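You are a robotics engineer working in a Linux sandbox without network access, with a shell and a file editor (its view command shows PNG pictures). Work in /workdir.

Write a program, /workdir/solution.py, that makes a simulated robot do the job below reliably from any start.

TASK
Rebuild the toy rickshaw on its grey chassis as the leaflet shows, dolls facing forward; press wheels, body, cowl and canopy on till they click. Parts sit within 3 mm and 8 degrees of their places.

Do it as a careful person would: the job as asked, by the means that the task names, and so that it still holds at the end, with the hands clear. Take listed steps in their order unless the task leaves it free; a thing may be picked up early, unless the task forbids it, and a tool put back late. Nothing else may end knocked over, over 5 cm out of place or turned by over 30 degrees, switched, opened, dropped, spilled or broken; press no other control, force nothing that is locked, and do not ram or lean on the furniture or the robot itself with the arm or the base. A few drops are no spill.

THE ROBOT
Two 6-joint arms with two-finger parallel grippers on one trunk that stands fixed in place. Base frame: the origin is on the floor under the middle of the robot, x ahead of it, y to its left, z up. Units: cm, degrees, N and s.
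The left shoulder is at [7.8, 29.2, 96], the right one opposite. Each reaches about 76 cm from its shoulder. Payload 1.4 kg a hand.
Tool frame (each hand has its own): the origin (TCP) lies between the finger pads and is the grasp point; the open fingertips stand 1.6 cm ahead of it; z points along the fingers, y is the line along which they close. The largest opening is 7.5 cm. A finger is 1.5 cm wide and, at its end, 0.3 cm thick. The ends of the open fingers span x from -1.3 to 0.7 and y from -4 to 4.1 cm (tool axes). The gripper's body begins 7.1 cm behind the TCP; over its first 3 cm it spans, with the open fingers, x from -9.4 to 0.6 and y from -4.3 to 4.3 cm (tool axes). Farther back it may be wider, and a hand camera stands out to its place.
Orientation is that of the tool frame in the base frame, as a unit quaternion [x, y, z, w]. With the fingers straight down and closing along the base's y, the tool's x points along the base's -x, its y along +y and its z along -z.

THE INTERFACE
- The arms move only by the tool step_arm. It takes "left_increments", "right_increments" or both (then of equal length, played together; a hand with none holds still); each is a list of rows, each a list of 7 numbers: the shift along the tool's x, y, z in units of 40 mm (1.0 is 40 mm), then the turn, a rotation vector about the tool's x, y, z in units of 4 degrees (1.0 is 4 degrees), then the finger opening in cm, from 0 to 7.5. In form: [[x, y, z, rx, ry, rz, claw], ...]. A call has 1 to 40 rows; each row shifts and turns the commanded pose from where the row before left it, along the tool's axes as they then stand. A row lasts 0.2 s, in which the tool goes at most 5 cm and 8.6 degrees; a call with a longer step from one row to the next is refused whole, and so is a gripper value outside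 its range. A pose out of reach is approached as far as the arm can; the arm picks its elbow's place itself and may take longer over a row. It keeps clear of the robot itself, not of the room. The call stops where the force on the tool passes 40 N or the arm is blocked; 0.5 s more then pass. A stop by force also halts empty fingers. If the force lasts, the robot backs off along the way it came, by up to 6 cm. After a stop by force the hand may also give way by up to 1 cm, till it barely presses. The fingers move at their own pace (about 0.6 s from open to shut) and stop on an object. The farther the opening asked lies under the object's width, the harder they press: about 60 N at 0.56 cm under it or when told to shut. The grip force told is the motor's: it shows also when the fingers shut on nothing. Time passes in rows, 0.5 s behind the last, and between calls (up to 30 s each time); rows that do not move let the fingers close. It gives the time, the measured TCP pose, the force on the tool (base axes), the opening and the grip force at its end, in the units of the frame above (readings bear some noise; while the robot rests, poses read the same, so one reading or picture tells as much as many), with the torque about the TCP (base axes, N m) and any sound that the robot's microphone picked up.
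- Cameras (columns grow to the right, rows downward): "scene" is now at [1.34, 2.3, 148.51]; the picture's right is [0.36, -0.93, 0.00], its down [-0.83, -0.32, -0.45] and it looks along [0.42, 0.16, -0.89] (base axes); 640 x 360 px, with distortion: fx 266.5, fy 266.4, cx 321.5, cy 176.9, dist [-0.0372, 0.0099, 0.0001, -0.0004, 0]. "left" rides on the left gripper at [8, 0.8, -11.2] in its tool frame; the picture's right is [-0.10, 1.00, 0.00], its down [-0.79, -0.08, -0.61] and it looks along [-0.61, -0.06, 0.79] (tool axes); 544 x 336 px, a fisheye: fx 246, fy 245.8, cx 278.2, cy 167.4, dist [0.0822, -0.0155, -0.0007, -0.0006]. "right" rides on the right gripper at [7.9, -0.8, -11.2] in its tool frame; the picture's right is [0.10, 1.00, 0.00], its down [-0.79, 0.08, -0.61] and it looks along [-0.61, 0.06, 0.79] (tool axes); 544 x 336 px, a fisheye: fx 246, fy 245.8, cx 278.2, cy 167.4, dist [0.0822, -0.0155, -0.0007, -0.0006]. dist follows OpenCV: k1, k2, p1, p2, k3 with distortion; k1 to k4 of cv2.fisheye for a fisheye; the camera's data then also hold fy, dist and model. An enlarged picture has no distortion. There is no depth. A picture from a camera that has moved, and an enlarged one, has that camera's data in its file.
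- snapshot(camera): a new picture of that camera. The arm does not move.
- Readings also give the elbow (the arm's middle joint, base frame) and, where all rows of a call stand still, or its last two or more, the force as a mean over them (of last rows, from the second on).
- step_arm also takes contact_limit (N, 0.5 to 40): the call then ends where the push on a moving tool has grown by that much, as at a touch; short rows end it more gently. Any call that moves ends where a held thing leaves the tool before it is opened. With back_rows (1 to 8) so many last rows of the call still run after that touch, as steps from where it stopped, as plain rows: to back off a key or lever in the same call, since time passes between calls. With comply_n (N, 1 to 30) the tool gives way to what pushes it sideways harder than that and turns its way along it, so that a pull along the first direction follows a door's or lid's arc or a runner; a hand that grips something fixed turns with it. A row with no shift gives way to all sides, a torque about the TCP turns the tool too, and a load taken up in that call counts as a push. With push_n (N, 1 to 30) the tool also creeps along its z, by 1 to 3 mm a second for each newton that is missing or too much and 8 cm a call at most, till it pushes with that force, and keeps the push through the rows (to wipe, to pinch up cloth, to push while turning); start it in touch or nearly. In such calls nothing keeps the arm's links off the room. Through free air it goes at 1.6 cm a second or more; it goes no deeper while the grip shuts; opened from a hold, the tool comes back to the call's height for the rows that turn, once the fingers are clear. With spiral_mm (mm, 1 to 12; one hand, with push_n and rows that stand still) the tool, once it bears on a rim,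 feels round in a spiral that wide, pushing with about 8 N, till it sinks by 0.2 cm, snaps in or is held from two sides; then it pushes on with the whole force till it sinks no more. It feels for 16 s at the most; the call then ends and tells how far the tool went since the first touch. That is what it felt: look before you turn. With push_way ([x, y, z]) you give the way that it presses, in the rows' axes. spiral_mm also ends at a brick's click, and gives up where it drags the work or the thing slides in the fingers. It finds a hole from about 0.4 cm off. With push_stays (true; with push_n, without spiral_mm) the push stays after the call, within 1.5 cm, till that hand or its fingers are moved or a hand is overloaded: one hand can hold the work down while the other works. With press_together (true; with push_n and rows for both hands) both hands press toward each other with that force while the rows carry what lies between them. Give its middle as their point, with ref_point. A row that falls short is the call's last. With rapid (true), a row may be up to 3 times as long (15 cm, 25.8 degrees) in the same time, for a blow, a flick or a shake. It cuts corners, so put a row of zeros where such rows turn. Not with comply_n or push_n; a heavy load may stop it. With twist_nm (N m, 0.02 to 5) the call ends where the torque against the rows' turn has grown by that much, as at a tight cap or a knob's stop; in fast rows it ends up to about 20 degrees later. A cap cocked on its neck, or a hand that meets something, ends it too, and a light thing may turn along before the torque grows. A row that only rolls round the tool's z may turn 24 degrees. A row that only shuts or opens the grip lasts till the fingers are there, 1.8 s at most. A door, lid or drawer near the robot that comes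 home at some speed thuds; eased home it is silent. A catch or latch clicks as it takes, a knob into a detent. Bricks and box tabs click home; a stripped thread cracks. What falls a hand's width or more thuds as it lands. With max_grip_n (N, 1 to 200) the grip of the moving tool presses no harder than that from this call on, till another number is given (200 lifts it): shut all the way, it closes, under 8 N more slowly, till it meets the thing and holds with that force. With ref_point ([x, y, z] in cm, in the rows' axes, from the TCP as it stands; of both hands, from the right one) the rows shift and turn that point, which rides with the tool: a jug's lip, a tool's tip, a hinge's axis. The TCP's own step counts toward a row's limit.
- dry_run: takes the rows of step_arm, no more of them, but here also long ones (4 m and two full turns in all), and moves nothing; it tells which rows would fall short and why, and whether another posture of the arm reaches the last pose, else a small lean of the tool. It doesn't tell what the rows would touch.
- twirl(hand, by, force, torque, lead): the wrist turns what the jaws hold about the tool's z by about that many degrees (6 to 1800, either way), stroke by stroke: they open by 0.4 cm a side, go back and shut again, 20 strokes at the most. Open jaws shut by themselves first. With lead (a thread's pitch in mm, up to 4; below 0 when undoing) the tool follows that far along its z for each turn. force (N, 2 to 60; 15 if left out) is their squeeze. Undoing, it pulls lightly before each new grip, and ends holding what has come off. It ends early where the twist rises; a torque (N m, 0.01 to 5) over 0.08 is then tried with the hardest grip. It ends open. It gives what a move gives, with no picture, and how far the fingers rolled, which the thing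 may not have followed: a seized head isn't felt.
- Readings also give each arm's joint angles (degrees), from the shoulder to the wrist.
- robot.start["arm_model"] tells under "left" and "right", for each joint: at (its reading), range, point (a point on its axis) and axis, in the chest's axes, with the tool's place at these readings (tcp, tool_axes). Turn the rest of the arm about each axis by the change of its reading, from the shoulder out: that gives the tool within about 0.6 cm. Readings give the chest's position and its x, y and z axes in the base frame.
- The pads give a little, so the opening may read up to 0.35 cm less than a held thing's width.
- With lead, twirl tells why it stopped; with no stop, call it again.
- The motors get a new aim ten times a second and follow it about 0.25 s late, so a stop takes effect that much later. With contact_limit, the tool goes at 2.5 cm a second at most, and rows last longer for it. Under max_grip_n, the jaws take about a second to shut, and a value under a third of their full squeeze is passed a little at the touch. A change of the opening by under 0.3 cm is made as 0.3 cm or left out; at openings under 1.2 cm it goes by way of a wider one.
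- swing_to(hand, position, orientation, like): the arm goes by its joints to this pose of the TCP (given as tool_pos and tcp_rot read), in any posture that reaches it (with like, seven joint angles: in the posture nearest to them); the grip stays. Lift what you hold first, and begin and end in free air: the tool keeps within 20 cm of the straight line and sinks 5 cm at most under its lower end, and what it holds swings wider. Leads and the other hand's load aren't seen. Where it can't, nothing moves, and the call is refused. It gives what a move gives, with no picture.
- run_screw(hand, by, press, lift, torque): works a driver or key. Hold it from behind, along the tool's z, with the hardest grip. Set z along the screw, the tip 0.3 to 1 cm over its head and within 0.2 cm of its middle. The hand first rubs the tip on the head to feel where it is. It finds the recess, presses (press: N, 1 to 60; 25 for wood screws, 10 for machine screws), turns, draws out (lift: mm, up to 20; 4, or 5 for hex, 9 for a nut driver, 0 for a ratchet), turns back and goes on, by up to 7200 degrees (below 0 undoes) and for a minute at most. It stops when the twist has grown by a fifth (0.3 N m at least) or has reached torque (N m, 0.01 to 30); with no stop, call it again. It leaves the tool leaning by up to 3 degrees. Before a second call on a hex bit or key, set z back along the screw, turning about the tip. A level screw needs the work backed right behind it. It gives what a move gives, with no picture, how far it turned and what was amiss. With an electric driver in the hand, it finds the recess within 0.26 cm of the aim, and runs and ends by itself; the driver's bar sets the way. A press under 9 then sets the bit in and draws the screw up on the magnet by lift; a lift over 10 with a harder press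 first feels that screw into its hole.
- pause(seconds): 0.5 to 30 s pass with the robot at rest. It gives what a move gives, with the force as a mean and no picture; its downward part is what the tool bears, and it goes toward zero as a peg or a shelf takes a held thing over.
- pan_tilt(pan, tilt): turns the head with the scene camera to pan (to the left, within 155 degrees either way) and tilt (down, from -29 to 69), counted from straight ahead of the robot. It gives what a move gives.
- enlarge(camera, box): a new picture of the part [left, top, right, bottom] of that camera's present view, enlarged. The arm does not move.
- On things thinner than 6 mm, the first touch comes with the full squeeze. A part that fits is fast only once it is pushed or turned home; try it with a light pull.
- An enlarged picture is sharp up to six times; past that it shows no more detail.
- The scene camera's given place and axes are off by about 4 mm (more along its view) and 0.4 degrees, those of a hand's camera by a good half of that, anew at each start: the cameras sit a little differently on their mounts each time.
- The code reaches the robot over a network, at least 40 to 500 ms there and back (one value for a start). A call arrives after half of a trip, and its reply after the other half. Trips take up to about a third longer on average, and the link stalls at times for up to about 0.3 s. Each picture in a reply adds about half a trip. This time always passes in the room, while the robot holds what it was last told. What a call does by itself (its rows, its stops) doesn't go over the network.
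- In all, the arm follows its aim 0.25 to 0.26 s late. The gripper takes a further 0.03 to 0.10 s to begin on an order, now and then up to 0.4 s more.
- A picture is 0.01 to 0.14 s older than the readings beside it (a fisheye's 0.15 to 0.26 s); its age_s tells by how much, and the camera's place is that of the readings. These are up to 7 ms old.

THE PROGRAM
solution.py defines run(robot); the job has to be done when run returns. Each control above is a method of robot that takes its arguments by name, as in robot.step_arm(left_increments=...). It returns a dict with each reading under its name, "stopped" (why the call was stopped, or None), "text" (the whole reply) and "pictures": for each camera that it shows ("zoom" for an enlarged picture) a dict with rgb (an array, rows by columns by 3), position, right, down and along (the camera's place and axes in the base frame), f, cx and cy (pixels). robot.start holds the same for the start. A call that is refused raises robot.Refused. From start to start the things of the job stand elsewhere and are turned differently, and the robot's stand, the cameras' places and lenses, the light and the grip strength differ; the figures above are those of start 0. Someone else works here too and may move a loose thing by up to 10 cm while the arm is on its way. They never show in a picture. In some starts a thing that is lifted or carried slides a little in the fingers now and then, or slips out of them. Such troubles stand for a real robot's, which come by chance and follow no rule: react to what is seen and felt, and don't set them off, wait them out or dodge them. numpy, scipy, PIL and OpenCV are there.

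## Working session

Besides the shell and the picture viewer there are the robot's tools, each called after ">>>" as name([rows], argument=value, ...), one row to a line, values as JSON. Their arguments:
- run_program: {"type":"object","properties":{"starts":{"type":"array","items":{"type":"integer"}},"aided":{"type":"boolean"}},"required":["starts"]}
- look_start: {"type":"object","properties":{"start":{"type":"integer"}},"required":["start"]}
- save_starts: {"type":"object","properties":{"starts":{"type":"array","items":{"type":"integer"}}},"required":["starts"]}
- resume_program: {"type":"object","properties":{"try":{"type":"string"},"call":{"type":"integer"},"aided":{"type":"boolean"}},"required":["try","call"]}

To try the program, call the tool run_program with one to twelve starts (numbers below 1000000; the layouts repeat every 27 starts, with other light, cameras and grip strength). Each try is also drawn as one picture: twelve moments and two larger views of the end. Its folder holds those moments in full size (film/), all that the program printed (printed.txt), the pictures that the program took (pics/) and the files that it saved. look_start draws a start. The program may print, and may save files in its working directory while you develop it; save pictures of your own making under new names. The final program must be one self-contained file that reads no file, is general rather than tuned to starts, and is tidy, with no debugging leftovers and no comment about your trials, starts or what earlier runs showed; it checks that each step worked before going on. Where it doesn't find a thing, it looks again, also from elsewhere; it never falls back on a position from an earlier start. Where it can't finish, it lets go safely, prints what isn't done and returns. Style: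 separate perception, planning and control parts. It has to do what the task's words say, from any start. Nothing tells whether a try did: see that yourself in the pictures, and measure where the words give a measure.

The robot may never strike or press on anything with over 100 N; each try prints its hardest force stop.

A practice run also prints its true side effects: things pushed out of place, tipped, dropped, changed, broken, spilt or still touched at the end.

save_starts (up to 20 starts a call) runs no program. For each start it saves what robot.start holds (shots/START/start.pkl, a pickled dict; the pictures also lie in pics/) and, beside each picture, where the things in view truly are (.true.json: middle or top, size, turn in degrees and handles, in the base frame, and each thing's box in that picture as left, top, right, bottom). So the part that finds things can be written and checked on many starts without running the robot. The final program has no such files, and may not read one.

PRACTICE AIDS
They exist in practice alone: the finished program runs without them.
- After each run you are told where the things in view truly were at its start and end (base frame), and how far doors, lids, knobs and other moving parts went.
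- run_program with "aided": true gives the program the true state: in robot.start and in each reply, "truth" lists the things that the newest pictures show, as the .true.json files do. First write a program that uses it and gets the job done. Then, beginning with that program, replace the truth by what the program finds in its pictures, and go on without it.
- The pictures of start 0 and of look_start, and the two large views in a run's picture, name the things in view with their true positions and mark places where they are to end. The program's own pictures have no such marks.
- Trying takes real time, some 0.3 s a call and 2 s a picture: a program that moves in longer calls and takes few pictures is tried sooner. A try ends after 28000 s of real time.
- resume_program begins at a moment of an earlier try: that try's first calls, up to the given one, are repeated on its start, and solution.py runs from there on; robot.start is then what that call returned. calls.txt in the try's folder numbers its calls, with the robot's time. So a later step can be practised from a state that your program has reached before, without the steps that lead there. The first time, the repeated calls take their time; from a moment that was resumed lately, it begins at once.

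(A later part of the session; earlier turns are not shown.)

```bash
cd /workdir; cat exp/harness.py; cat exp/lg.sh exp/x.sh exp/fk.sh; ls runs | tail -20; df -h /workdir | tail -1
```

```text
"""dev only: logging, checkpoints and truth-based stand-ins around the job"""
import sys,pickle,os,time,re,traceback
os.environ['OMP_NUM_THREADS']='1'; os.environ['OPENBLAS_NUM_THREADS']='1'
sys.path.insert(0,'/workdir/src'); sys.path.insert(0,'/workdir/exp')
import job as J, eyes as E, steps as S, rig as R
from job import *
from fake import inform,layout,NAMES,true_pose
np.set_printoptions(precision=2,suppress=True,linewidth=200)
F={}; NOW={'cap':1e9}
def say(*a):
    if 'log' not in F: F['log']=open('log.txt','a')
    print(*a,file=F['log'],flush=True)
def tw(t): x=pose_twist(t); return np.r_[x[:3],np.degrees(x[3:])]
def start_no(): return int(re.search(r'start(\d+)',os.getcwd())[1])
def N(): return NOW['robot'].n
class Enough(BaseException): pass
class Counting:
    def __init__(s,robot,n=0): s.r=robot; s.start=robot.start; s.n=n; s.Refused=robot.Refused; s.truth=None; NOW['robot']=s
    def __getattr__(s,k):
        if k.startswith('__'): raise AttributeError(k)
        def f(**a):
            if s.n>=NOW['cap']: raise Enough()
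            r=recorded(s.n+1,k) if s.n<NOW.get('upto',0) else getattr(s.r,k)(**a); s.n+=1; s.last=r
            if r.get('pictures'):
                s.truth=r.get('truth'); seen=NOW.setdefault('seen',{})
                for t in s.truth or []:
                    for key in [q for q in seen if q[0]==t['name'] and ('wheel' not in q[0] or norm(np.subtract(q[1],t['centre']))<2)]: del seen[key]
                    seen[t['name'],tuple(t['centre'])]=t
            with open('raw.pkl','ab') as g: pickle.dump((s.n,k,a,{x:v for x,v in r.items() if x not in('pictures','truth','arm_model')}),g)
            if 'out of reach' in r.get('text',''): say('   SHORT',s.n,r['text'][r['text'].index('out of reach'):][:200].split('\n')[0])
            if r.get('stopped'): say('   STOP',s.n,r['stopped'][:150])
            if k=='pause': say('   PAUSE',s.n)
            if r.get('heard'): say('   SOUND',s.n,r['heard'])
            return r
        return f
def recorded(n,k):
    import json,glob,cv2
    R=NOW['raws']; assert R[n][0]==k,(n,k,R[n][0]); r=dict(R[n][2])
    if k in('enlarge','snapshot'):
        order=[q for q in sorted(R) if R[q][0] in('enlarge','snapshot')]
        f=[f for f in sorted(glob.glob(NOW['from']+'/pics/*.png'),key=lambda f:int(f.split('/')[-1].split('_')[0])) if not f.split('/')[-1].startswith('000')]
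        f=f[len(f)-len(order):][order.index(n)]; d=json.load(open(f[:-3]+'json')); d['rgb']=cv2.imread(f)[...,::-1].copy()
        r['pictures']={'zoom' if k=='enlarge' else R[n][1]['camera']:d}
    return r
def truth_of(th):
    T=[t for t in NOW['robot'].truth or [] if NAMES.get(t['name'])==th.name]
    return min(T,key=lambda t:norm(t['centre']-th.middle)) if T else None
def name_of(rig,th): return getattr(th,'name',None) or 'tool_'+[h.side for h in rig.hands if h.tool is th][0]
def wrapm(cls,k,before=None,after=None):
    g=getattr(cls,k)
    def f(self,*a,**kw):
        if before: before(self,*a,**kw)
        r=g(self,*a,**kw)
        if after: after(self,r,*a,**kw)
        return r
    setattr(cls,k,f)
def note(rig,hand,things):
    v=inv(hand.camera.pose)
    d=dict(n=N(),side=hand.side,camera=hand.camera.pose,things=[rig.scenery.index(t) for t in things if t in rig.scenery],placed=[(name_of(rig,t),v@t.pose) for t in rig.scenery],widths={h.side:h.width for h in rig.hands},merged=list(NOW['job'].merged),truth=NOW['robot'].truth,guess=NOW.pop('guess',None))
    with open('views.pkl','ab') as f: pickle.dump(d,f)
def instrument():
    fit0=Eyes.fit
    def fit(self,*a,**k): r=fit0(self,*a,**k); NOW.setdefault('fits',[]).append(r); return r
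    Eyes.fit=fit
    take0=Eyes.take_in
    def take_in(self,picture,hand,th,*a,**k):
        NOW['fits']=[]; m=pose(th.shape.middle); before=inv(hand.camera.pose)@th.pose@m
        NOW.setdefault('guess',{})[name_of(self.rig,th)]=(before@inv(m),self.rig.belief.doubt(hand.camera,th))
        r=take0(self,picture,hand,th,*a,**k); fs=NOW['fits']
        say(f'    see {N()} {hand.side[0]} {name_of(self.rig,th)}','' if r else 'hidden' if r is None else 'MISSED','ag',*[f'{f.agreement:.2f}' for f in fs],f'ext {fs[0].extent:.0f} sur {fs[0].surprise:.1f}' if fs else '',tw(inv(before)@inv(hand.camera.pose)@th.pose@m))
        return r
    Eyes.take_in=take_in
    wrapm(Eyes,'measure',after=lambda s,r,hand,things,*a,**k:note(s.rig,hand,things))
    for k in('take','put','hand_over'):
        wrapm(Worker,k,before=lambda s,th,st,k=k:say(' ',k,N(),th.name,st.hand.side,'w',round(st.width,2),'at',apply(st.grasp,(0,0,1.52)),'z',st.grasp[:3,2],'x',st.grasp[:3,0],'' if st.place is None else st.place[:3,3]))
    wrapm(Hand,'grip',after=lambda h,r,w,**k:say('    grip',N(),h.side,round(w,2),'->',h.width,h.rig.reply[h.side+'_gripper_force'],h.force))
    wrapm(Worker,'view',after=lambda s,r,h,*a,**k:say('    view',N(),h.side,r,h.camera.pose[:3,3]))
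    wrapm(Hand,'creep',after=lambda h,r,goal,*a,**k:r or say('    BLOCKED',N(),h.side,tw(inv(goal)@h.tool.pose),h.force))
    def pushing(s,th,seat,*a): NOW['push']=(th,seat,th.holder.force); say('    push',N(),th.name,'off',tw(inv(seat.pose)@th.pose))
    wrapm(Worker,'push_home',before=pushing,after=lambda s,r,th,seat,*a:(NOW.pop('push'),say('    pushed',N(),r)))
    def drove(rig,r,*a,**k):
        if 'push' in NOW:
            th,seat,f0=NOW['push']
            if th.holder: say('      ',N(),tw(inv(seat.pose)@th.pose),'F',(th.holder.force-f0)@seat.pose[:3,:3])
    wrapm(Rig,'drive',after=drove)
    wrapm(Job,'merge',before=lambda s,th,seat:s.merged.append((th.name,seat.local)))
    def settled(s,th,seat):
        a,b=truth_of(th),truth_of(s.chassis); say('  SEATED',N(),th.name,'seen',tw(inv(seat.pose)@th.pose),'truth',a and (a['centre'],a['yaw'],a['tilt']),b and (b['centre'],b['yaw'],b['tilt']),
          'rel',apply(inv(true_pose(b,CHASSIS)),true_pose(a,th.shape)[:3,3]) if a and b and b['tilt']<3 else '')
    wrapm(Job,'merge',before=settled)
    cs=Job.check_seat
    def check_seat(s,th,seat,*a):
        try: cs(s,th,seat,*a)
        finally: settled(s,th,seat)
    Job.check_seat=check_seat
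    def attempt(s,label,*a): save(s,label.replace(' ','_'))
    wrapm(Job,'attempt',before=attempt)
    import scout as C
    wrapm(C.Finder,'__init__',after=lambda s,r,eyes,hand,p:(say('  LOOK',N(),hand.side,p,'cpu',round(time.process_time())),NOW.update(finder=s,look=(N(),NOW['robot'].truth))))
    wrapm(C.Finder,'go_through',after=lambda s,r:say('   lost',*[t.name for t in s.rig.things if not t.found],'level',round(s.rig.level,2)) or keep(s))
    def keep(s):
        v=inv(s.hand.camera.pose)
        with open('looks.pkl','ab') as f: pickle.dump(dict(n=NOW['look'][0],truth=NOW['look'][1],camera=s.hand.camera.pose,table=v@s.rig.table.pose,placed=[(name_of(s.rig,t),v@t.pose) for t in s.rig.scenery]),f)
    wrapm(C.Finder,'enter',after=lambda s,r,th,*a:say('    FOUND',N(),th.name,th.middle,'z',th.pose[:3,2]))
    wrapm(C.Finder,'recognise',before=lambda s,th,*a:NOW.update(sought=th.name))
    wrapm(C.Overview,'traces',after=lambda s,r,sh,*a:say('    trace','tray' if sh is TRAY else 'leaflet',*[f'{m:.2f}' for m,_ in r]))
    import spot as P
    bf=P.best_fit
    def best_fit(*a): r=bf(*a); NOW['proofs'].append(r); return r
    P.best_fit=best_fit
    wrapm(C.Overview,'proof',before=lambda *a:NOW.update(proofs=[]),after=lambda s,r,pic,sh,g,*a:say('    proof',N(),NOW['sought'],('OK' if r.sure else 'UNSURE') if r else 'no',*[f'{100*m:.0f}/{100*f.agreement:.0f}' for (m,_),f in zip(g,NOW['proofs'])],f"ext {NOW['proofs'][0].extent/sh.reach:.1f}",hit(g[0][1],sh,pic)))
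    def hit(t,sh,pic):
        p=apply(NOW['finder'].hand.camera.pose@t,sh.middle)
        return 'TRUE' if any(NAMES.get(x['name'])==NOW['sought'] and norm(p-x['centre'])<3.5 for x in NOW.get('seen',{}).values()) else p.round()
    wrapm(C.Scout,'search',after=lambda s,r,*a:compare(s.rig))
    wrapm(C.Scout,'face',after=lambda s,r,*a:compare(s.rig))
    bd=C.bounds
    def bounds(rig,points,brinks): say('  BRINKS',*[f'{apply(b,(0,10-b[1,3],0))[0]:.1f}/{heading(b[:3,0]):.1f}' for b in brinks]); return bd(rig,points,brinks)
    C.bounds=bounds
    J.print=lambda *a:say('PRINT',N(),*a)
def compare(rig):
    pairs=[]
    for th in rig.things:
        T=[t for t in NOW.get('seen',{}).values() if NAMES.get(t['name'])==th.name or th.name in('tray','leaflet') and th.name in t['name']]
        if th.found and T and not th.holder: pairs.append((th,min(T,key=lambda t:norm(t['centre']-th.middle))))
    good=[(apply(th.pose,PARTS.get(th.name,th.shape).middle),np.array(t['centre'])) for th,t in pairs if th.shape.pinches]
    if len(good)<3: return
    a,b=np.array(good).transpose(1,0,2); w=np.ones(len(a))
    for _ in range(8):
        ca,cb=np.average(a,0,w),np.average(b,0,w); ang=np.angle(np.sum(w*((b-cb)@[1,1j,0])*np.conj((a-ca)@[1,1j,0])),deg=True); M=pose(cb)@turn('z',ang)@pose(-ca); w=1/(.1+norm(apply(M,a)-b))**2
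    out=[]
    for th,t in pairs:
        P=M@th.pose; e=apply(P,PARTS.get(th.name,th.shape).middle)-t['centre']; y=wrap(heading(P[:3,0])-t['yaw']-90*(th.name=='leaflet'),360/(th.shape.alike or 360000)); tl=angle_to(P[:3,2],UP)-t['tilt']
        if t['tilt']>60: y=0
        if th.name=='leaflet': e[2]=0
        if norm(e)>.45 or abs(y)>2.5 or abs(tl)>2: out.append(f'{th.name} {e.round(1)} y{y:.0f} t{tl:.0f};')
    say('  COMPARE',N(),'map',(cb-ca).round(1),round(ang,1),*out,'LOST',*[t.name for t in rig.things if not t.found])
def survey_only(robot):
    import cv2; cv2.setNumThreads(1)
    instrument(); job=NOW['job']=Job(Counting(robot)); job.merged=[]
    try:
        job.look_around(); save(job,'surveyed')
        for n in('driver','passenger'): job.scout.face(job.parts[n])
    except Exception: say(traceback.format_exc())
    say('END',N(),job.rig.reply['clock'],round(time.process_time()))
def save(job,tag):
    r=job.rig.robot; job.rig.robot=None; job.n=r.n; reply=job.rig.reply; job.rig.reply={k:v for k,v in reply.items() if k!='pictures'}
    pickle.dump(job,open(f'state_{r.n}.pkl','wb')); job.rig.robot=r; job.rig.reply=reply; say('CHECKPOINT',tag,'call',r.n,'clock',reply['clock'],'cpu',round(time.process_time()))
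def shape_of(name,merged=()):
    sh={**PARTS,'wheel':WHEEL,'white':TRAY,'cream':TRAY,'tray':TRAY,'leaflet':LEAFLET,'block':BLOCK}[name]
    if name=='chassis':
        for n,local in merged: sh=sh.joined(shape_of(n),local)
    return sh
def restore(robot,path):
    job=pickle.load(open(path,'rb')); job.rig.robot=Counting(robot,job.n); NOW['job']=job
    job.rig.__dict__.setdefault('fences',[])
    for h in job.rig.hands: h.tool.__dict__.setdefault('lag',0.)
    for t in job.rig.things: t.shape=shape_of(t.name,job.merged)
    return job
def cheat():
    def survey(self):
        inform(NOW['job'],layout(start_no()%27))
    def find(self,th):
        rig=self.rig; W=NOW['job'].worker
        for h in sorted(rig.hands,key=lambda h:h.load is not None):
            W.view(h,th.middle*[1,1,0]+rig.level*UP,lambda s:3*(1+s[:,2]),(30,36)); h.picture(); t=truth_of(th)
            if t:
                say('  CHEAT find',t); th.place(rig.table,inv(rig.table.pose)@true_pose(t,PARTS.get(th.name,WHEEL)),spread(.3,4)); th.found=True; return
        raise Trouble('not found')
    Scout.survey,Scout.find=survey,find
def main(robot,aided=False,state=None,cap=900,upto=0):
    NOW['cap']=cap
    if upto: NOW.update(upto=upto,raws=raws(os.path.dirname(state))); NOW['from']=os.path.dirname(state)
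    import cv2; cv2.setNumThreads(1)
    instrument()
    if aided: cheat()
    if state: job=restore(robot,state)
    else: job=NOW['job']=Job(Counting(robot)); job.merged=[]
    try: job.run()
    except Enough: say('PRINT',N(),'ENOUGH')
    except Exception: say(traceback.format_exc()); raise
    say('END',N(),job.rig.reply['clock'],round(time.process_time()))
def raws(run):
    out={}
    with open(run+'/raw.pkl','rb') as f:
        while True:
            try: n,k,a,r=pickle.load(f); out[n]=(k,a,r)
            except EOFError: return out
# lg.sh RUN_START [from to]  summary, or the full log between two calls
f=/workdir/runs/${1/_/_start}/log.txt
if [ -z "$2" ]; then echo "== $1"; grep -E "CHECKPOINT|PRINT|STOP|SOUND|MISSED|BLOCKED|SHORT|Error|END|CHEAT|  put |hand_over|pushed.*False" $f | sed -E 's/CHECKPOINT/CP/; s/ clock.*//; s/ +/ /g; s/ at \[.*//; s/ ag .*//; s/Trying to [^:]*://; s/PRINT/!!/' | cut -c1-${W:-70} | awk '{printf "%s%s",($1=="CP"?"\n":" |"),$0}' | cut -c1-${L:-600}; echo
else awk -v a=$2 -v b=$3 '{for(i=1;i<=NF&&i<5;i++) if($i ~ /^[0-9]+$/){n=$i;break}; if(n>=a&&n<=b) print}' $f | sed -E 's/ +/ /g; s/\[ /[/g; s/ \]/]/g' | cut -c1-${W:-170}; fi
grep "^X" /workdir/runs/${1/_/_start}/log.txt | sed -E 's/ +/ /g; s/\[ /[/g; s/ \]/]/g; s/([ [-])0\./\1./g' | cut -c3-${W:-190}; grep -A12 Traceback /workdir/runs/${1/_/_start}/log.txt | tail -5
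cd /workdir
(OMP_NUM_THREADS=1 python exp/fake.py q 0 1 2 3 4 5 6 7 8 > /tmp/f1.txt 2>&1 &  OMP_NUM_THREADS=1 python exp/fake.py q 9 10 11 12 13 14 15 16 > /tmp/f2.txt 2>&1; wait); cat /tmp/f1.txt /tmp/f2.txt | sed 's/tL:wheel tL:wheel tL:wheel tL:wheel/4W/; s/chassis/ch/g; s/handlebar/hb/g; s/passenger/pas/g; s/suitcase/su/g; s/canopy/can/g; s/driver/drv/g'
035_start14
035_start16
035_start6
035_start7
036_start0
036_start11
036_start12
036_start14
036_start16
036_start6
037_start0
037_start1
037_start2
037_start3
037_start4
037_start6
038_start3
039_start3
040_start3
041_start3
/dev/vda        252G  8.3G   73G  11% /
```

```bash
cd /workdir; cat src/geo.py; sed -n 1,183p src/shapes.py | grep -n "def \|class " ; grep -n "def \|class " src/vision.py src/spot.py src/kin.py; bash exp/x.sh 040_3 | cut -c1-230
```

```text
import numpy as np
from scipy.spatial.transform import Rotation

SKEW = np.array([np.cross(np.eye(3), axis) for axis in np.eye(3)]).reshape(3, 9)
UP = np.array([0.0, 0.0, 1.0])


def norm(v):
    return np.linalg.norm(v, axis=-1)


def unit(v):
    v = np.asarray(v, float)
    return v / (norm(v)[..., None] + 1e-12)


def direction(axis):
    return np.eye(3)["xyz".index(axis)] if isinstance(axis, str) else unit(axis)


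def skew(v):
    return (v @ SKEW).reshape(*np.shape(v), 3)


def rot(vector):
    """The rotation matrix of a rotation vector in radians. Like most helpers here, it also takes stacks."""
    vector = np.asarray(vector, float)
    angle = norm(vector)[..., None, None] + 1e-12
    k = skew(vector) / angle
    return np.eye(3) + np.sin(angle) * k + (1 - np.cos(angle)) * k @ k


def rotvec(matrix):
    return Rotation.from_matrix(matrix[:3, :3]).as_rotvec()


def pose(position=(0, 0, 0), axes=np.eye(3)):
    t = np.zeros((*np.broadcast_shapes(np.shape(position)[:-1], np.shape(axes)[:-2]), 4, 4))
    t[..., :3, :3], t[..., :3, 3], t[..., 3, 3] = axes, position, 1
    return t


def shift(x=0.0, y=0.0, z=0.0):
    return pose((x, y, z))


def turn(axis, degrees):
    return pose(axes=rot(direction(axis) * np.radians(degrees)[..., None]))


def inv(t):
    return pose(-np.einsum("...ji,...j->...i", t[..., :3, :3], t[..., :3, 3]), t[..., :3, :3].swapaxes(-1, -2))


def apply(t, points):
    points = np.asarray(points, float)
    return points @ t[..., :3, :3].swapaxes(-1, -2) + (t[..., :3, 3] if points.ndim == 1 else t[..., None, :3, 3])


def angle_to(a, b):
    """The angle in degrees between two directions."""
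    return np.degrees(np.arccos(np.clip(np.sum(unit(a) * unit(b), -1), -1, 1)))


def angle_between(a, b):
    """The angle in degrees between the orientations of two poses."""
    return np.degrees(np.arccos(np.clip((np.sum(a[..., :3, :3] * b[..., :3, :3], (-1, -2)) - 1) / 2, -1, 1)))


def apart(a, b):
    """How far two poses of a tool are apart, in cm at its fingers' ends."""
    return norm((a - b)[..., :3, 3]) + angle_between(a, b) / 40


def blend(a, b, s):
    return pose(a[:3, 3] + s * (b[:3, 3] - a[:3, 3]), a[:3, :3] @ rot(s * rotvec(inv(a) @ b)))


def frame_along(z, y):
    """Axes with this z, and with y as near to the given direction as can be."""
    z = unit(z)
    x = unit(np.cross(y, z))
    return np.stack([x, np.cross(z, x), np.broadcast_to(z, x.shape)], -1)


def heading(v):
    return np.degrees(np.arctan2(v[..., 1], v[..., 0]))


def wrap(degrees, period=360.0):
    return (degrees + period / 2) % period - period / 2


def orthonormal(matrix):
    u, _, v = np.linalg.svd(matrix)
    return u @ v


def adjoint(t):
    matrix = np.zeros((6, 6))
    matrix[:3, :3] = matrix[3:, 3:] = t[:3, :3]
    matrix[:3, 3:] = skew(t[:3, 3]) @ t[:3, :3]
    return matrix


def twist_pose(twist):
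    return pose(twist[:3], rot(twist[3:]))


def pose_twist(t):
    return np.r_[t[:3, 3], rotvec(t)]


def spread(cm, degrees, at=None):
    """The covariance of a pose with these standard deviations along and about its axes, or those of frame `at`."""
    covariance = np.diag(np.r_[np.broadcast_to(cm, 3), np.radians(np.broadcast_to(degrees, 3))] ** 2)
    return covariance if at is None else adjoint(at) @ covariance @ adjoint(at).T
13:class Solid:
16:    def __init__(self, points, colour, radius=0.0, trust=1.0):
19:    def moved(self, t):
23:def box(x, y, z, colour, radius=0.0, trust=1.0):
29:def slab(outline, y, colour, radius=0.0, trust=1.0):
34:def lathe(profile, colour, at=(0, 0, 0), axis="z", sides=20, trust=1.0):
43:def mirrored(*solids):
47:def drawn(sign, *strokes):
53:class Shape:
59:    def __init__(self, solids, pinches=(), alike=1, round_=False, spacing=0.2, lines=None, prints=()):
93:    def _edge_points(hull, spacing):
105:    def joined(self, other, t):
108:    def nearest_alike(self, t, other):
113:    def turn_between(self, t, other):
117:    def cast(self, origin, rays):
135:    def _heights(self, points):
138:    def gap(self, t, spheres, most=2.0):
149:    def skin(self):
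155:    def main_colours(self):
162:    def balance(self):
166:    def steadiness(self, down):
174:    def rests(self):
src/vision.py:9:def tones(rgb):
src/vision.py:15:class Picture:
src/vision.py:18:    def __init__(self, data):
src/vision.py:27:    def _bend(self, angle):
src/vision.py:30:    def pixels(self, points):
src/vision.py:38:    def rays(self, pixels):
src/vision.py:48:    def blurred(self, pixels):
src/vision.py:54:    def inside(self, pixels, margin=2):
src/vision.py:57:    def sample(self, pixels, image=None):
src/vision.py:63:def first_hits(placed, rays):
src/vision.py:76:class Outline:
src/vision.py:79:    def __init__(self, picture, shape, t, others=(), most=420):
src/vision.py:120:    def __len__(self):
src/vision.py:123:    def doubt(self, covariance):
src/vision.py:127:    def search(self, span):
src/vision.py:149:    def offsets(self, t):
src/vision.py:154:    def match(self, offsets, slack):
src/vision.py:161:    def likeness(self, poses, slack):
src/vision.py:172:    def agreement(self, t=None):
src/vision.py:183:def scan(outline, shape, guess, covariance, count):
src/vision.py:197:def alignments(outline, covariance):
src/vision.py:222:class Fit:
src/vision.py:225:    def __init__(self, picture, shape, guess, covariance, others, start, slack):
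src/vision.py:231:    def _settle(self, slack):
src/vision.py:256:    def twist(self):
src/vision.py:260:    def surprise(self):
src/vision.py:265:    def merit(self):
src/vision.py:269:def best_fit(picture, shape, guess, covariance, others):
src/vision.py:277:    def best():
src/spot.py:8:def resemblance(seen, colours):
src/spot.py:17:def bareness(seen):
src/spot.py:22:def swollen(image, pixels):
src/spot.py:26:def edge_maps(picture, slack):
src/spot.py:34:def facing(picture, shape, poses, others):
src/spot.py:46:class Overview:
src/spot.py:51:    def __init__(self, picture, table, known):
src/spot.py:64:    def update(self, table, known):
src/spot.py:69:    def distances(self, rays, height):
src/spot.py:73:    def shows(self, points, margin=4):
src/spot.py:79:    def seen(self, pixels, blur):
src/spot.py:82:    def spots(self, shape, likely, count):
src/spot.py:96:    def guesses(self, shape, ray):
src/spot.py:127:    def sharpened(self, picture, shape, guesses):
src/spot.py:146:    def proof(self, picture, shape, guesses, doubt):
src/spot.py:175:    def colouring(self, shape, t):
src/spot.py:189:    def has_room(self, shape, t):
src/spot.py:194:    def ridges(self, sign):
src/spot.py:206:    def traces(self, shape, headings):
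src/spot.py:211:        def scores(poses, slack):
src/spot.py:214:            def support(here, layer):
src/spot.py:238:    def brink(self, points):
src/kin.py:8:class Chain:
src/kin.py:11:    def __init__(self, start, side):
src/kin.py:29:    def forward(self, q):
src/kin.py:38:    def pose(self, q):
src/kin.py:41:    def inverse(self, target):
src/kin.py:63:    def leeway(self, q):
src/kin.py:70:    def weight_torques(self, q):
786 hover seen [-.09 .14 .79 -.05 -.18 .12] h [11. -. 4.4] y1 t0 c [6.2 .2 7.8] y0 t0 d1 ch [47.8, 9.7, 76.0] -100 0
791 dropped 6.3 seen [-.1 .13 .35 -2.75 1.51 -.32] h [11. -. 4.4] y1 t0 c [6.2 .3 7.4] y-1 t3 d1 ch [47.8, 9.7, 76.0] -100 0
795 back seen [-.11 .12 .36 -2.89 1.59 -.39] h [11. -. 4.4] y1 t0 c [6.2 .3 7.4] y-1 t3 d1 ch [47.8, 9.7, 76.0] -100 0
799 -.1 -.16 seen [-.09 -.05 .19 -.39 -.47 .57] h [11. -. 4.4] y1 t0 c [6.2 -. 7.2] y1 t0 d1 ch [47.8, 9.7, 76.0] -100 0
805 clear seen [-.08 -.05 .19 -.41 -.53 .65] h [11. -. 4.4] y1 t0 c [6.2 -. 7.2] y1 t0 d1 ch [47.8, 9.7, 76.0] -100 0
807 push [.1 . .2] [-.02 .01 .37] [-1.1 .4 -.6] 0
808 push [.1 -.2 .2] [-.06 . .29] [.7 -.6 2.] 0
809 push [-. -.6 .1] [-.13 . .21] [4. -3.7 2.1] 0
810 push [. -1.1 .1] [-.16 .04 .21] [1.8 -1.5 3.7] 0
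811 push [-.1 -1.3 -.1] [-.14 .04 .18] [.7 -. 4.9] 0
812 push [-. -1.7 -.1] [-.16 .07 .15] [2.4 -1.2 6.3] 0
813 push [. -2.1 -.2] [-.17 .07 .1] [2.8 -1.1 7.4] 0
814 push [.1 -2.5 -.2] [-.19 .06 .07] [1.8 -1. 7.7] 0
815 push [.1 -2.9 -.5] [-.23 .03 .03] [2.4 -1.7 8.4] 0
816 push [.1 -3.4 -.6] [-.25 .01 -.04] [3.2 -1.8 9.8] 0
817 push [. -4.1 -.8] [-.32 .07 -.02] [2.2 -.8 10.9] 0
818 push [. -4.2 -.7] [-.25 .06 -.09] [2.2 -1.9 11.7] 0
819 push [.1 -4.7 -.8] [-.17 .08 -.12] [3.1 -.8 12.7] 0
820 push [.1 -5.2 -1.] [-.26 .06 -.17] [4.3 -2.4 13.8] 0
821 push [. -5.7 -1.1] [-.29 .06 -.21] [4.1 -2.1 14.3] 0
822 push [.1 -6.2 -1.2] [-.22 .07 -.24] [4.5 -2.3 15.4] 0
823 push [-.1 -6.6 -1.3] [-.24 .05 -.29] [3.5 -2.4 16.3] 0
824 push [.1 -7.1 -1.5] [-.23 .04 -.29] [4.8 -2.8 16.] 0
825 push [.1 -7.3 -1.4] [-.16 .11 -.36] [3.7 -2.8 16.2] 0
826 push [. -7.7 -1.6] [-.16 .07 -.44] [5.2 -2.3 18.] 1
830 done seen [-.04 -.09 .1 -.36 -.47 .16] h [10.9 -. 4.4] y1 t0 c [6.3 . 7.1] y0 t0 d1 ch [47.5, 8.8, 76.0] -98 0
```

```bash
cd /workdir; bash exp/x.sh 041_3 | cut -c1-150 | tail -42; grep -h "meet the other" runs/037_start*/log.txt | cut -c1-260 | sort | uniq -c | sort -rn | head -5; grep -l dry_run runs/*/calls.txt | head
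```

```text
787 hover seen [-.42 -.15 .91 .1 .24 .1] h [11. -. 4.4] y1 t0 c [5.9 -.2 8.] y0 t1 d1 ch [47.8, 9.7, 76.0] -100 0
792 dropped 6.3 seen [-.4 -.1 .05 -.47 -.32 .67] h [11. -. 4.4] y1 t0 c [5.9 -.1 7.1] y1 t0 d1 ch [47.8, 9.7, 76.0] -100 0
797 back seen [-.41 -.11 .07 -.43 -.33 .58] h [11. -. 4.4] y1 t0 c [5.9 -.1 7.1] y1 t0 d1 ch [47.8, 9.7, 76.0] -100 0
801 .4 .4 seen [-.45 .02 .11 -1.78 -.45 .97] h [11. -. 4.4] y1 t0 c [5.9 .1 7.2] y1 t1 d1 ch [47.8, 9.7, 76.0] -100 0
805 .5 .29 seen [-.41 .03 .06 -.53 -.5 .88] h [11. -. 4.4] y1 t0 c [5.9 .1 7.1] y1 t0 d1 ch [47.8, 9.7, 76.0] -100 0
811 clear seen [-.41 .03 .06 -.58 -.53 .8] h [11. -. 4.4] y1 t0 c [5.9 .1 7.1] y1 t0 d1 ch [47.8, 9.7, 76.0] -100 0
816 push [.1 -.4 -.1] [-.08 -.03 .29] [-.7 .5 1.5] 0
817 push [.2 -.2 -.2] [-.14 .04 .26] [1. -1.6 -.2] 0
818 push [.2 -.5 -.3] [-.16 -.01 .18] [.6 -.3 3.] 0
819 push [.1 -.3 -.1] [-.14 -.02 .1] [2.4 -1.4 2.1] 0
820 push [. -.6 -.2] [-.28 .01 .11] [.5 .3 4.9] 0
821 push [-. -.7 .] [-.23 -.08 .01] [4.4 -3.9 3.1] 0
822 push [-.2 -.5 -.1] [-.24 -.01 .07] [.1 -.5 8.1] 0
823 push [.1 -.9 -.] [-.22 -. .02] [.3 . 7.6] 0
824 push [-.3 -.4 .] [-.23 -.01 -.05] [1.5 -.7 9.] 0
825 push [-.2 -.9 -.] [-.32 .04 -.12] [2. -2. 11.7] 0
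826 push [-.1 -.7 -.1] [-.21 .04 -.18] [3.7 -3.6 10.7] 0
827 push [-.1 -1. -.3] [-.22 -. -.18] [3.9 -2.5 10.8] 0
828 push [-. -.8 -.2] [-.21 .05 -.2] [2.3 -1.5 12.6] 0
829 push [-.1 -.5 -.1] [-.2 .07 -.25] [3.3 -3.6 13.6] 0
830 push [. -.6 -.1] [-.22 .09 -.25] [2.2 -1.1 15.8] 0
831 push [.2 -.9 -.2] [-.24 .08 -.27] [3.3 -1.9 15.7] 0
832 push [. -.8 -.2] [-.23 .05 -.33] [4. -3.4 15.4] 0
833 push [-.1 -.6 -.1] [-.25 .07 -.34] [2.4 -2.2 18.1] 0
834 push [. -.6 -.1] [-.23 .1 -.38] [2.6 -3.7 17.7] 0
835 push [.2 -.9 -.3] [-.23 .11 -.39] [2.7 -2.3 20.1] 0
836 push [.2 -.5 -.] [-.24 .16 -.43] [3.4 -3.7 20.7] 0
837 push [-.1 -.4 -.1] [-.21 .09 -.57] [3.5 -3.2 21.6] 0
838 push [.1 -.3 .1] [-.19 .08 -.59] [4.2 -3.7 21.9] 0
839 push [.1 -.3 .1] [-.18 .03 -.73] [4.6 -4.5 22.] 0
840 push [.2 -.5 -.] [-.19 .04 -.78] [4.5 -2.6 25.2] 0
845 done seen [-.35 -.01 .06 -.3 -.4 1.15] h [11. -.1 4.4] y1 t0 c [6. -. 7.1] y1 t0 d1 ch [48.1, 10.2, 76.0] -101 0
      1    SHORT 834 out of reach, approached as far as the arm can: row 2 (row 2: the arm would meet the other arm; short by 1.0 cm and 0.0 degrees)
      1    SHORT 829 out of reach, approached as far as the arm can: row 1 (row 1: the arm would meet the other arm; short by 2.8 cm and 1.0 degrees)
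      1    SHORT 828 out of reach, approached as far as the arm can: row 1 (row 1: the arm would meet the other arm; short by 3.8 cm and 6.0 degrees)
      1    SHORT 827 out of reach, approached as far as the arm can: row 2 (row 2: the arm would meet the other arm; short by 3.0 cm and 6.0 degrees)
      1    SHORT 826 out of reach, approached as far as the arm can: row 1 (row 1: the arm would meet the other arm; short by 3.4 cm and 1.0 degrees)
runs/005_start0/calls.txt
runs/018_start0/calls.txt
runs/019_start0/calls.txt
runs/022_start0/calls.txt
runs/023_start0/calls.txt
```

```bash
cd /workdir; sed -n 53,183p src/shapes.py; sed -n 160,287p src/vision.py
```

```text
class Shape:
    """Solids made ready for sight tests (face planes) and for fitting (points along the edges).
    `alike` tells in how many ways it can be turned about z with no change to be seen (0: in any way);
    `pinches` are (middle, axis, width, cost) of the places where two fingers can hold it;
    a pale thing is known by its thin `lines`, and by its `prints`: for some colours, the points that have it."""

    def __init__(self, solids, pinches=(), alike=1, round_=False, spacing=0.2, lines=None, prints=()):
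        self.solids, self.pinches, self.alike, self.round = solids, pinches, alike, round_
        self.lines, self.prints = lines, prints
        self.hulls = [ConvexHull(solid.points) for solid in solids]
        planes, starts, rows = [], [], []
        for index, (solid, hull) in enumerate(zip(solids, self.hulls)):
            faces = hull.equations
            if solid.radius > 0.05:
                bevels = (faces[:, None] + faces[hull.neighbors]).reshape(-1, 4)
                faces = np.vstack([faces, bevels / norm(bevels[:, :3])[:, None]])
            faces = faces[np.unique(faces.round(4), axis=0, return_index=True)[1]]
            starts.append(sum(map(len, planes)))
            planes.append(faces - [0, 0, 0, solid.radius])
            if solid.trust > 0:
                rows += [(*row, index) for row in self._edge_points(hull, spacing)]
        self.planes, self.starts = np.vstack(planes).astype(np.float32), np.array(starts)
        rows = np.array(rows).reshape(-1, 14)
        self.point, self.tangent, self.face_a, self.face_b = (rows[:, i:i + 3] for i in (0, 3, 6, 9))
        self.length, self.owner = rows[:, 12], rows[:, 13].astype(int)
        self.radius = np.array([s.radius for s in solids])[self.owner]
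        self.trust = np.array([s.trust for s in solids])[self.owner]
        self.sharp = (np.sum(self.face_a * self.face_b, 1) < 0.65) & (self.radius < 0.04)
        self.colours = np.array([COLOURS[s.colour] for s in solids], float)
        self.unseen = np.array([s.colour == "floor" for s in solids])
        for out, along in ((self.face_a, self.face_b), (self.face_b, self.face_a)):
            beyond = self._heights(self.point + 0.06 * out - 0.03 * along)
            same = np.all(self.colours[:, None] == self.colours[self.owner], 2)
            self.sharp &= ~np.any((beyond < 0) & same, 0)
        corners = np.vstack([s.points + s.radius * way for s in solids for way in (*np.eye(3), *-np.eye(3))])
        self.corners = corners[ConvexHull(corners).vertices]
        self.low, self.high = corners.min(0), corners.max(0)
        self.middle, self.reach = (self.low + self.high) / 2, norm(self.high - self.low) / 2

    @staticmethod
    def _edge_points(hull, spacing):
        for face, neighbours in enumerate(hull.neighbors):
            for corner, other in enumerate(neighbours):
                a, b = hull.equations[face, :3], hull.equations[other, :3]
                if other < face or a @ b > 0.9999:
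                    continue
                start, end = hull.points[np.delete(hull.simplices[face], corner)]
                length = norm(end - start)
                count = max(1, int(round(length / spacing)))
                for s in (np.arange(count) + 0.5) / count:
                    yield (*(start + s * (end - start)), *((end - start) / length), *a, *b, length / count)

    def joined(self, other, t):
        return Shape([*self.solids, *(solid.moved(t) for solid in other.solids)], self.pinches)

    def nearest_alike(self, t, other):
        """Of the poses in which the shape looks as it does in `t`, the one that is nearest to another."""
        poses = t @ turn("z", np.arange(0, 360, 360 / (self.alike or 360)))
        return poses[angle_between(poses, other).argmin()]

    def turn_between(self, t, other):
        """By how many degrees two poses differ, but for turns that change little to be seen."""
        return angle_to(t[:3, 2], other[:3, 2]) if self.round else angle_between(self.nearest_alike(t, other), other)

    def cast(self, origin, rays):
        """Distance along each unit ray to the first solid that it meets (inf if none), and that solid."""
        depth, solid = np.full(len(rays), np.inf), np.zeros(len(rays), int)
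        to_middle = self.middle - origin
        along = rays @ to_middle
        near = np.flatnonzero(to_middle @ to_middle - along ** 2 < self.reach ** 2)
        if len(near):
            height = (self.planes[:, :3] @ origin + self.planes[:, 3]).astype(np.float32)[:, None]
            slope = self.planes[:, :3] @ rays[near].T.astype(np.float32)
            slope[slope == 0] = 1e-9
            crossing = -height / slope
            enter = np.maximum.reduceat(np.where(slope < 0, crossing, 0), self.starts)
            leave = np.minimum.reduceat(np.where(slope > 0, crossing, np.inf), self.starts)
            enter[(enter >= leave) | (enter <= 0) | self.unseen[:, None]] = np.inf
            solid[near] = enter.argmin(0)
            depth[near] = enter.min(0)
        return depth, solid

    def _heights(self, points):
        return np.maximum.reduceat(self.planes[:, :3] @ points.T.astype(np.float32) + self.planes[:, 3:], self.starts)

    def gap(self, t, spheres, most=2.0):
        """For each set of spheres (x, y, z, radius), at least how far it is from the shape at pose `t`."""
        points, radii = (spheres[..., :3] - t[:3, 3]) @ t[:3, :3], spheres[..., 3]
        gaps = norm(np.maximum(np.abs(points - self.middle) - (self.high - self.middle), 0)) - radii
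        near = gaps < most
        if near.any():
            exact = self._heights(points[near]).min(0) - radii[near]
            gaps[near] = np.where(gaps[near] > -radii[near], np.maximum(gaps[near], exact), exact)
        return np.minimum(gaps.min(-1), most)

    def skin(self):
        """Some points of the surface, as spheres."""
        points = np.vstack([self.point[::1 + len(self.point) // 110], self.corners[::1 + len(self.corners) // 40]])
        return np.column_stack([points, np.zeros(len(points))])

    def main_colours(self):
        """The colours that cover much of it, the chief one first."""
        colours, kinds = np.unique(self.colours, axis=0, return_inverse=True)
        areas = np.bincount(kinds.ravel(), [hull.area for hull in self.hulls])
        return np.array([colours[n] for n in np.argsort(-areas) if areas[n] > 0.2 * areas.max() and colours[n].min() < 150])

    def balance(self):
        """The centre of its weight."""
        return np.average([s.points.mean(0) for s in self.solids], 0, [hull.volume for hull in self.hulls])

    def steadiness(self, down):
        """By how many degrees it can be tipped, lying with this direction down, before it falls."""
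        points = (self.corners - self.balance) @ frame_along(down, (0.1, 1, 0.2))
        height = points[:, 2].max()
        feet = points[points[:, 2] > height - 0.04, :2]
        return np.degrees(np.arctan2(-ConvexHull(feet, qhull_options="QJ").equations[:, 2].max(), height)) if len(feet) > 2 else 0.0

    def rests(self):
        """The poses in which it can lie over the origin on the plane z = 0, each with its steadiness."""
        downs = [-UP, UP, (1, 0, 0), (-1, 0, 0)] if self.round else [-UP, *ConvexHull(self.corners).equations[:, :3]]
        found = []
        for steadiness, down in sorted(((self.steadiness(down), down) for down in map(unit, downs)), key=lambda e: -e[0]):
            lying = self.round and down[2] == 0
            if (steadiness > 2.5 or lying) and all(angle_to(down, -t[2, :3]) > 12 for t, _ in found):
                t = pose(axes=frame_along(-down, (0, 1, 0) if abs(down[1]) < 0.8 else UP).T)
                found.append((shift(*-apply(t, self.middle)[:2], (self.corners @ down).max()) @ t, max(steadiness, 8 * lying)))
        return found

    def likeness(self, poses, slack):
        """For each pose, how well the colours `slack` cm within and beyond the outline differ as they should."""
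        chosen = np.flatnonzero(self.distinct)
        chosen = chosen[::1 + len(chosen) // 70]
        points = self.local_point[chosen] + np.multiply.outer((slack, -slack), self.local_normal[chosen])
        pixels = self.picture.pixels(apply(poses.astype(np.float32), points.reshape(-1, 3).astype(np.float32)))
        beyond, within = np.split(self.picture.sample(pixels, self.picture.blurred(0.4 * slack * np.median(self.scale))), 2, 1)
        contrast, weight = self.contrast[chosen], self.weight[chosen]
        found = np.einsum("mnc,nc->mn", beyond - within, unit(contrast).astype(np.float32))
        return found / (np.abs(found) + 0.3 * norm(contrast)) @ weight / (weight.sum() + 1e-9)

    def agreement(self, t=None):
        """The share of the outline that has an edge right on it."""
        gap = self.place - (0 if t is None else self.offsets(t)[:, None])
        slack = np.maximum(1.2, 0.04 * self.scale)[:, None]
        found = np.max(np.minimum(self.rating / CLEAR_EDGE, 1) * (np.abs(gap) < slack), 1)
        return float(self.weight @ found / (self.weight.sum() + 1e-9))


SCATTER = np.vstack([np.zeros(6), np.random.default_rng(0).normal(size=(1999, 6))])


def scan(outline, shape, guess, covariance, count):
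    """Tries ever nearer poses about a guess; gives the one whose colours look most like the picture, and how like."""
    middle = pose(shape.middle)
    root = np.linalg.cholesky(adjoint(inv(middle)) @ covariance @ adjoint(inv(middle)).T + 1e-10 * np.eye(6))
    best = np.zeros((1, 6))
    for slack, width, share in ((0.3, 1.4, 1), (0.2, 0.45, 3), (0.12, 0.15, 5)):
        tries = np.resize(best, (count // share, 6)) + width * SCATTER[:count // share]
        twists = tries @ root.T
        poses = guess @ middle @ pose(twists[:, :3], rot(twists[:, 3:])) @ inv(middle)
        merit = outline.likeness(poses, slack) - 0.004 * np.sum(tries ** 2, 1)
        best = tries[np.argsort(-merit)[:6]]
    return poses[merit.argmax()], merit.max()


def alignments(outline, covariance):
    """A few small and unlike twists of a shape that bring much of its outline onto edges of the picture."""
    doubt, scale = outline.doubt(covariance), np.median(outline.scale)
    root = np.linalg.cholesky(covariance + 1e-10 * np.eye(6)) * min(1, 0.3 / doubt)
    outline.search(np.clip(3.2 * doubt, 0.15, 1) * scale)
    slopes = (outline.slopes * outline.scale[:, None] @ root).astype(np.float32)
    weight, steps = outline.weight / outline.weight.sum(), outline.rating.shape[1]
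    best = np.zeros((1, 6))
    for slack, width, count, kept in ((0.09, 1.3, 2000, 8), (0.06, 0.35, 1000, 8), (0.04, 0.12, 660, 3)):
        reach = max(1, slack * scale)
        bell = -0.5 * (np.arange(-int(2.5 * reach), int(2.5 * reach) + 1) / reach) ** 2
        found = np.exp(grey_dilation(np.log(np.minimum(outline.rating / CLEAR_EDGE, 1) + 1e-9), structure=bell[None]))
        found[:, [0, -1]] = 0
        tries = np.resize(best, (count, 6)) + width * SCATTER[:count]
        offsets = tries.astype(np.float32) @ slopes.T
        places = np.clip((offsets + outline.span + 0.5).astype(np.int32), 0, steps - 1) + steps * np.arange(len(found))
        merit = found.ravel()[places] @ weight - 0.004 * np.sum(tries ** 2, 1)
        order, chosen = np.argsort(-merit)[:300], []
        while len(order) and len(chosen) < kept:
            chosen.append(order[0])
            order = order[(offsets[order] - offsets[order[0]]) ** 2 @ weight > (0.07 * scale) ** 2]
        best = tries[chosen]
    return best[merit[chosen] > merit.max() - 0.08] @ root.T


class Fit:
    """The pose near `start` that suits both a shape's edges in a picture and a guess with its covariance."""

    def __init__(self, picture, shape, guess, covariance, others, start, slack):
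        self.picture, self.shape, self.guess, self.others = picture, shape, guess, others
        self.pose, self.information, self.stiffness = start, np.zeros((6, 6)), np.linalg.inv(covariance)
        for slack in np.geomspace(slack, 0.042, 2 + (slack > 0.13)):
            self._settle(slack)

    def _settle(self, slack):
        outline = Outline(self.picture, self.shape, self.pose, self.others)
        self.extent, self.agreement = outline.weight.sum(), 0.0
        if len(outline) < 6:
            return
        scale = np.median(outline.scale)
        outline.search(max(3.0, 2.5 * slack * scale))
        slopes = np.column_stack([outline.slopes, outline.rim]) * outline.scale[:, None]
        swelling = 0.0
        for narrowing in (1.0, 0.8, 0.6, 0.5, 0.4):
            reach = max(0.9, narrowing * slack * scale)
            gap, merit = outline.match(outline.offsets(self.pose) + swelling * slopes[:, 6], reach)
            weight = merit * outline.weight / (0.3 + (0.012 * scale) ** 2 + 0.1 * reach ** 2)
            normal, pull = (slopes.T * weight) @ slopes, slopes.T @ (weight * gap)
            firmness = 1 / (0.012 ** 2 + (0.3 / scale) ** 2)
            normal[6, 6] += firmness
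            pull[6] -= firmness * swelling
            self.information = normal[:6, :6] - np.outer(normal[6, :6], normal[6, :6]) / normal[6, 6]
            normal[:6, :6] += self.stiffness
            pull[:6] -= self.stiffness @ self.twist
            step = np.linalg.solve(normal, pull)
            self.pose, swelling = self.pose @ twist_pose(step[:6]), swelling + step[6]
        self.agreement = outline.agreement(self.pose)

    @property
    def twist(self):
        return pose_twist(inv(self.guess) @ self.pose)

    @property
    def surprise(self):
        """How many standard deviations the fit lies from the guess."""
        return float(np.sqrt(self.twist @ self.stiffness @ self.twist))

    @property
    def merit(self):
        return self.agreement - 0.004 * self.surprise ** 2


def best_fit(picture, shape, guess, covariance, others):
    """The best of the fits that begin at the guess, where the colours point, and where nearby edges do."""
    fit = functools.partial(Fit, picture, shape, guess, covariance, others)
    outline = Outline(picture, shape, guess, others, 130)
    doubt = outline.doubt(covariance) if len(outline) > 5 else 0
    slack = np.clip(2 * doubt, 0.1, 0.22)
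    fits = [fit(guess, slack)]

    def best():
        return max((each for each in fits if each.extent >= 0.7 * fits[0].extent), key=lambda each: each.merit)

    if fits[0].agreement < 0.9 and doubt > 0.1 and outline.distinct.sum() > 8:
        fits.append(fit(scan(outline, shape, guess, covariance, 2000 if doubt > 0.25 else 600)[0], slack))
    if best().agreement < 0.9 and doubt > 0.03:
        near = best().pose if doubt > 0.3 else guess
        outline = Outline(picture, shape, near, others, 130)
        if len(outline) > 5:
            fits += [fit(near @ twist_pose(twist), 0.1) for twist in alignments(outline, covariance)]
    return best()
```

```bash
cd /workdir; for s in 0 1 2 3 4 6; do echo "== $s"; grep -E "MISSED|hidden" runs/037_start$s/log.txt | sed -E 's/ +/ /g' | awk '{print $2,$3,$4,$5,$7,$8,$9}' | tr '\n' '|' | cut -c1-900; echo; done; grep -h -A3 dry_run runs/023_start0/calls.txt | head -8 | cut -c1-300; grep -rh -i "dry" runs/023_start0/printed.txt | head -5 | cut -c1-400
```

```text
== 0
74 r handlebar MISSED 0.53 0.66 0.68|335 l body MISSED 0.14 0.15 0.17|518 l seat hidden 0.00 ext 0|521 l bench MISSED 0.46 ext 15|531 l handlebar MISSED 0.52 0.56 0.58|745 l handlebar MISSED 0.51 0.53 0.58|

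== 1
186 l chassis MISSED 0.53 0.55 0.60|500 l bench hidden 0.00 ext 0|624 l handlebar hidden 0.00 ext 0|664 r canopy MISSED 0.01 0.01 0.15|666 r canopy MISSED 0.28 0.21 0.25|668 l canopy MISSED 0.16 0.13 0.12|668 l tool_right MISSED 0.30 ext 17|669 r canopy MISSED 0.25 0.17 0.20|671 l canopy MISSED 0.12 0.12 0.12|

== 2
902 r bench MISSED 0.48 ext 9|903 l bench hidden 0.00 ext 0|946 l bench hidden 0.00 ext 0|989 l handlebar hidden 0.00 ext 0|993 l block MISSED 0.18 0.36 0.44|1063 r chassis MISSED 0.55 0.59 0.59|1063 r seat MISSED 0.42 ext 7|1063 r driver MISSED 0.49 ext 17|1063 r bench MISSED 0.13 ext 2|1063 r passenger MISSED 0.15 ext 11|1063 r handlebar MISSED 0.30 ext 5|1064 l seat hidden 0.00 ext 0|1064 l driver hidden 0.00 ext 0|1064 l bench hidden 0.00 ext 0|1064 l passenger hidden 0.00 ext 0|1064 l handlebar hidden 0.00 ext 0|1085 l seat hidden 0.00 ext 0|1085 l driver hidden 0.00 ext 0|1085 l bench hidden 0.00 ext 0|1085 l passenger hidden 0.00 ext 0|1085 l handlebar hidden 0.00 ext 0|1086 r seat hidden 0.63 ext 1|1086 r bench hidden 0.06 ext 1|1086 r handlebar hidden 0.00 ext 0|

== 3
90 r chassis MISSED 0.08 0.13 0.26|333 r wheel hidden 1.00 ext 1|606 l bench hidden 0.00 ext 0|674 l bench hidden 0.00 ext 0|741 l handlebar hidden 0.00 ext 0|838 r block MISSED 0.39 0.41 0.56|845 r bench hidden 0.00 ext 0|845 r passenger hidden 0.00 ext 0|845 r handlebar MISSED 0.31 ext 6|863 l seat hidden 0.00 ext 0|863 l driver hidden 0.00 ext 0|863 l bench hidden 0.00 ext 0|863 l passenger hidden 0.00 ext 0|863 l handlebar hidden 0.00 ext 0|864 r bench hidden 0.00 ext 0|864 r passenger hidden 0.00 ext 0|864 r handlebar hidden 0.00 ext 0|

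== 4
73 l block MISSED 0.45 0.52 0.41|215 r tool_left hidden 0.22 ext 1|363 r tool_left MISSED 0.49 ext 3|574 l seat hidden 0.00 ext 0|591 r bench hidden 0.00 ext 0|635 r bench hidden 0.00 ext 0|689 r block MISSED 0.28 0.65 0.65|715 r bench hidden 0.00 ext 0|762 r bench hidden 1.00 ext 1|809 l handlebar hidden 0.00 ext 0|919 l block MISSED 0.23 0.44 0.63|932 r bench hidden 0.00 ext 0|932 r passenger hidden 0.00 ext 0|932 r handlebar MISSED 0.04 ext 7|960 l seat hidden 0.00 ext 0|960 l driver hidden 0.00 ext 0|960 l bench hidden 0.00 ext 0|960 l passenger hidden 0.00 ext 0|960 l handlebar hidden 0.00 ext 0|961 r seat hidden 1.00 ext 1|961 r bench hidden 0.00 ext 0|961 r passenger hidden 0.00 ext 0|961 r handlebar hidden 0.12 ext 1|

== 6
75 r block MISSED 0.47 0.57 0.62|296 r wheel hidden 0.74 ext 1|299 r wheel hidden 0.93 ext 1|513 l seat hidden 0.00 ext 0|537 l handlebar hidden 0.00 ext 0|553 l handlebar hidden 0.00 ext 0|578 l handlebar hidden 0.00 ext 0|597 l handlebar hidden 0.00 ext 0|615 l handlebar hidden 0.00 ext 0|632 l handlebar hidden 0.00 ext 0|649 l handlebar hidden 0.00 ext 0|

3 5.3 s dry_run
4 5.5 s dry_run
5 5.7 s dry_run
6 5.8 s dry_run
7 6.0 s dry_run
8 6.1 s dry_run
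9 6.3 s dry_run
10 6.5 s dry_run
```

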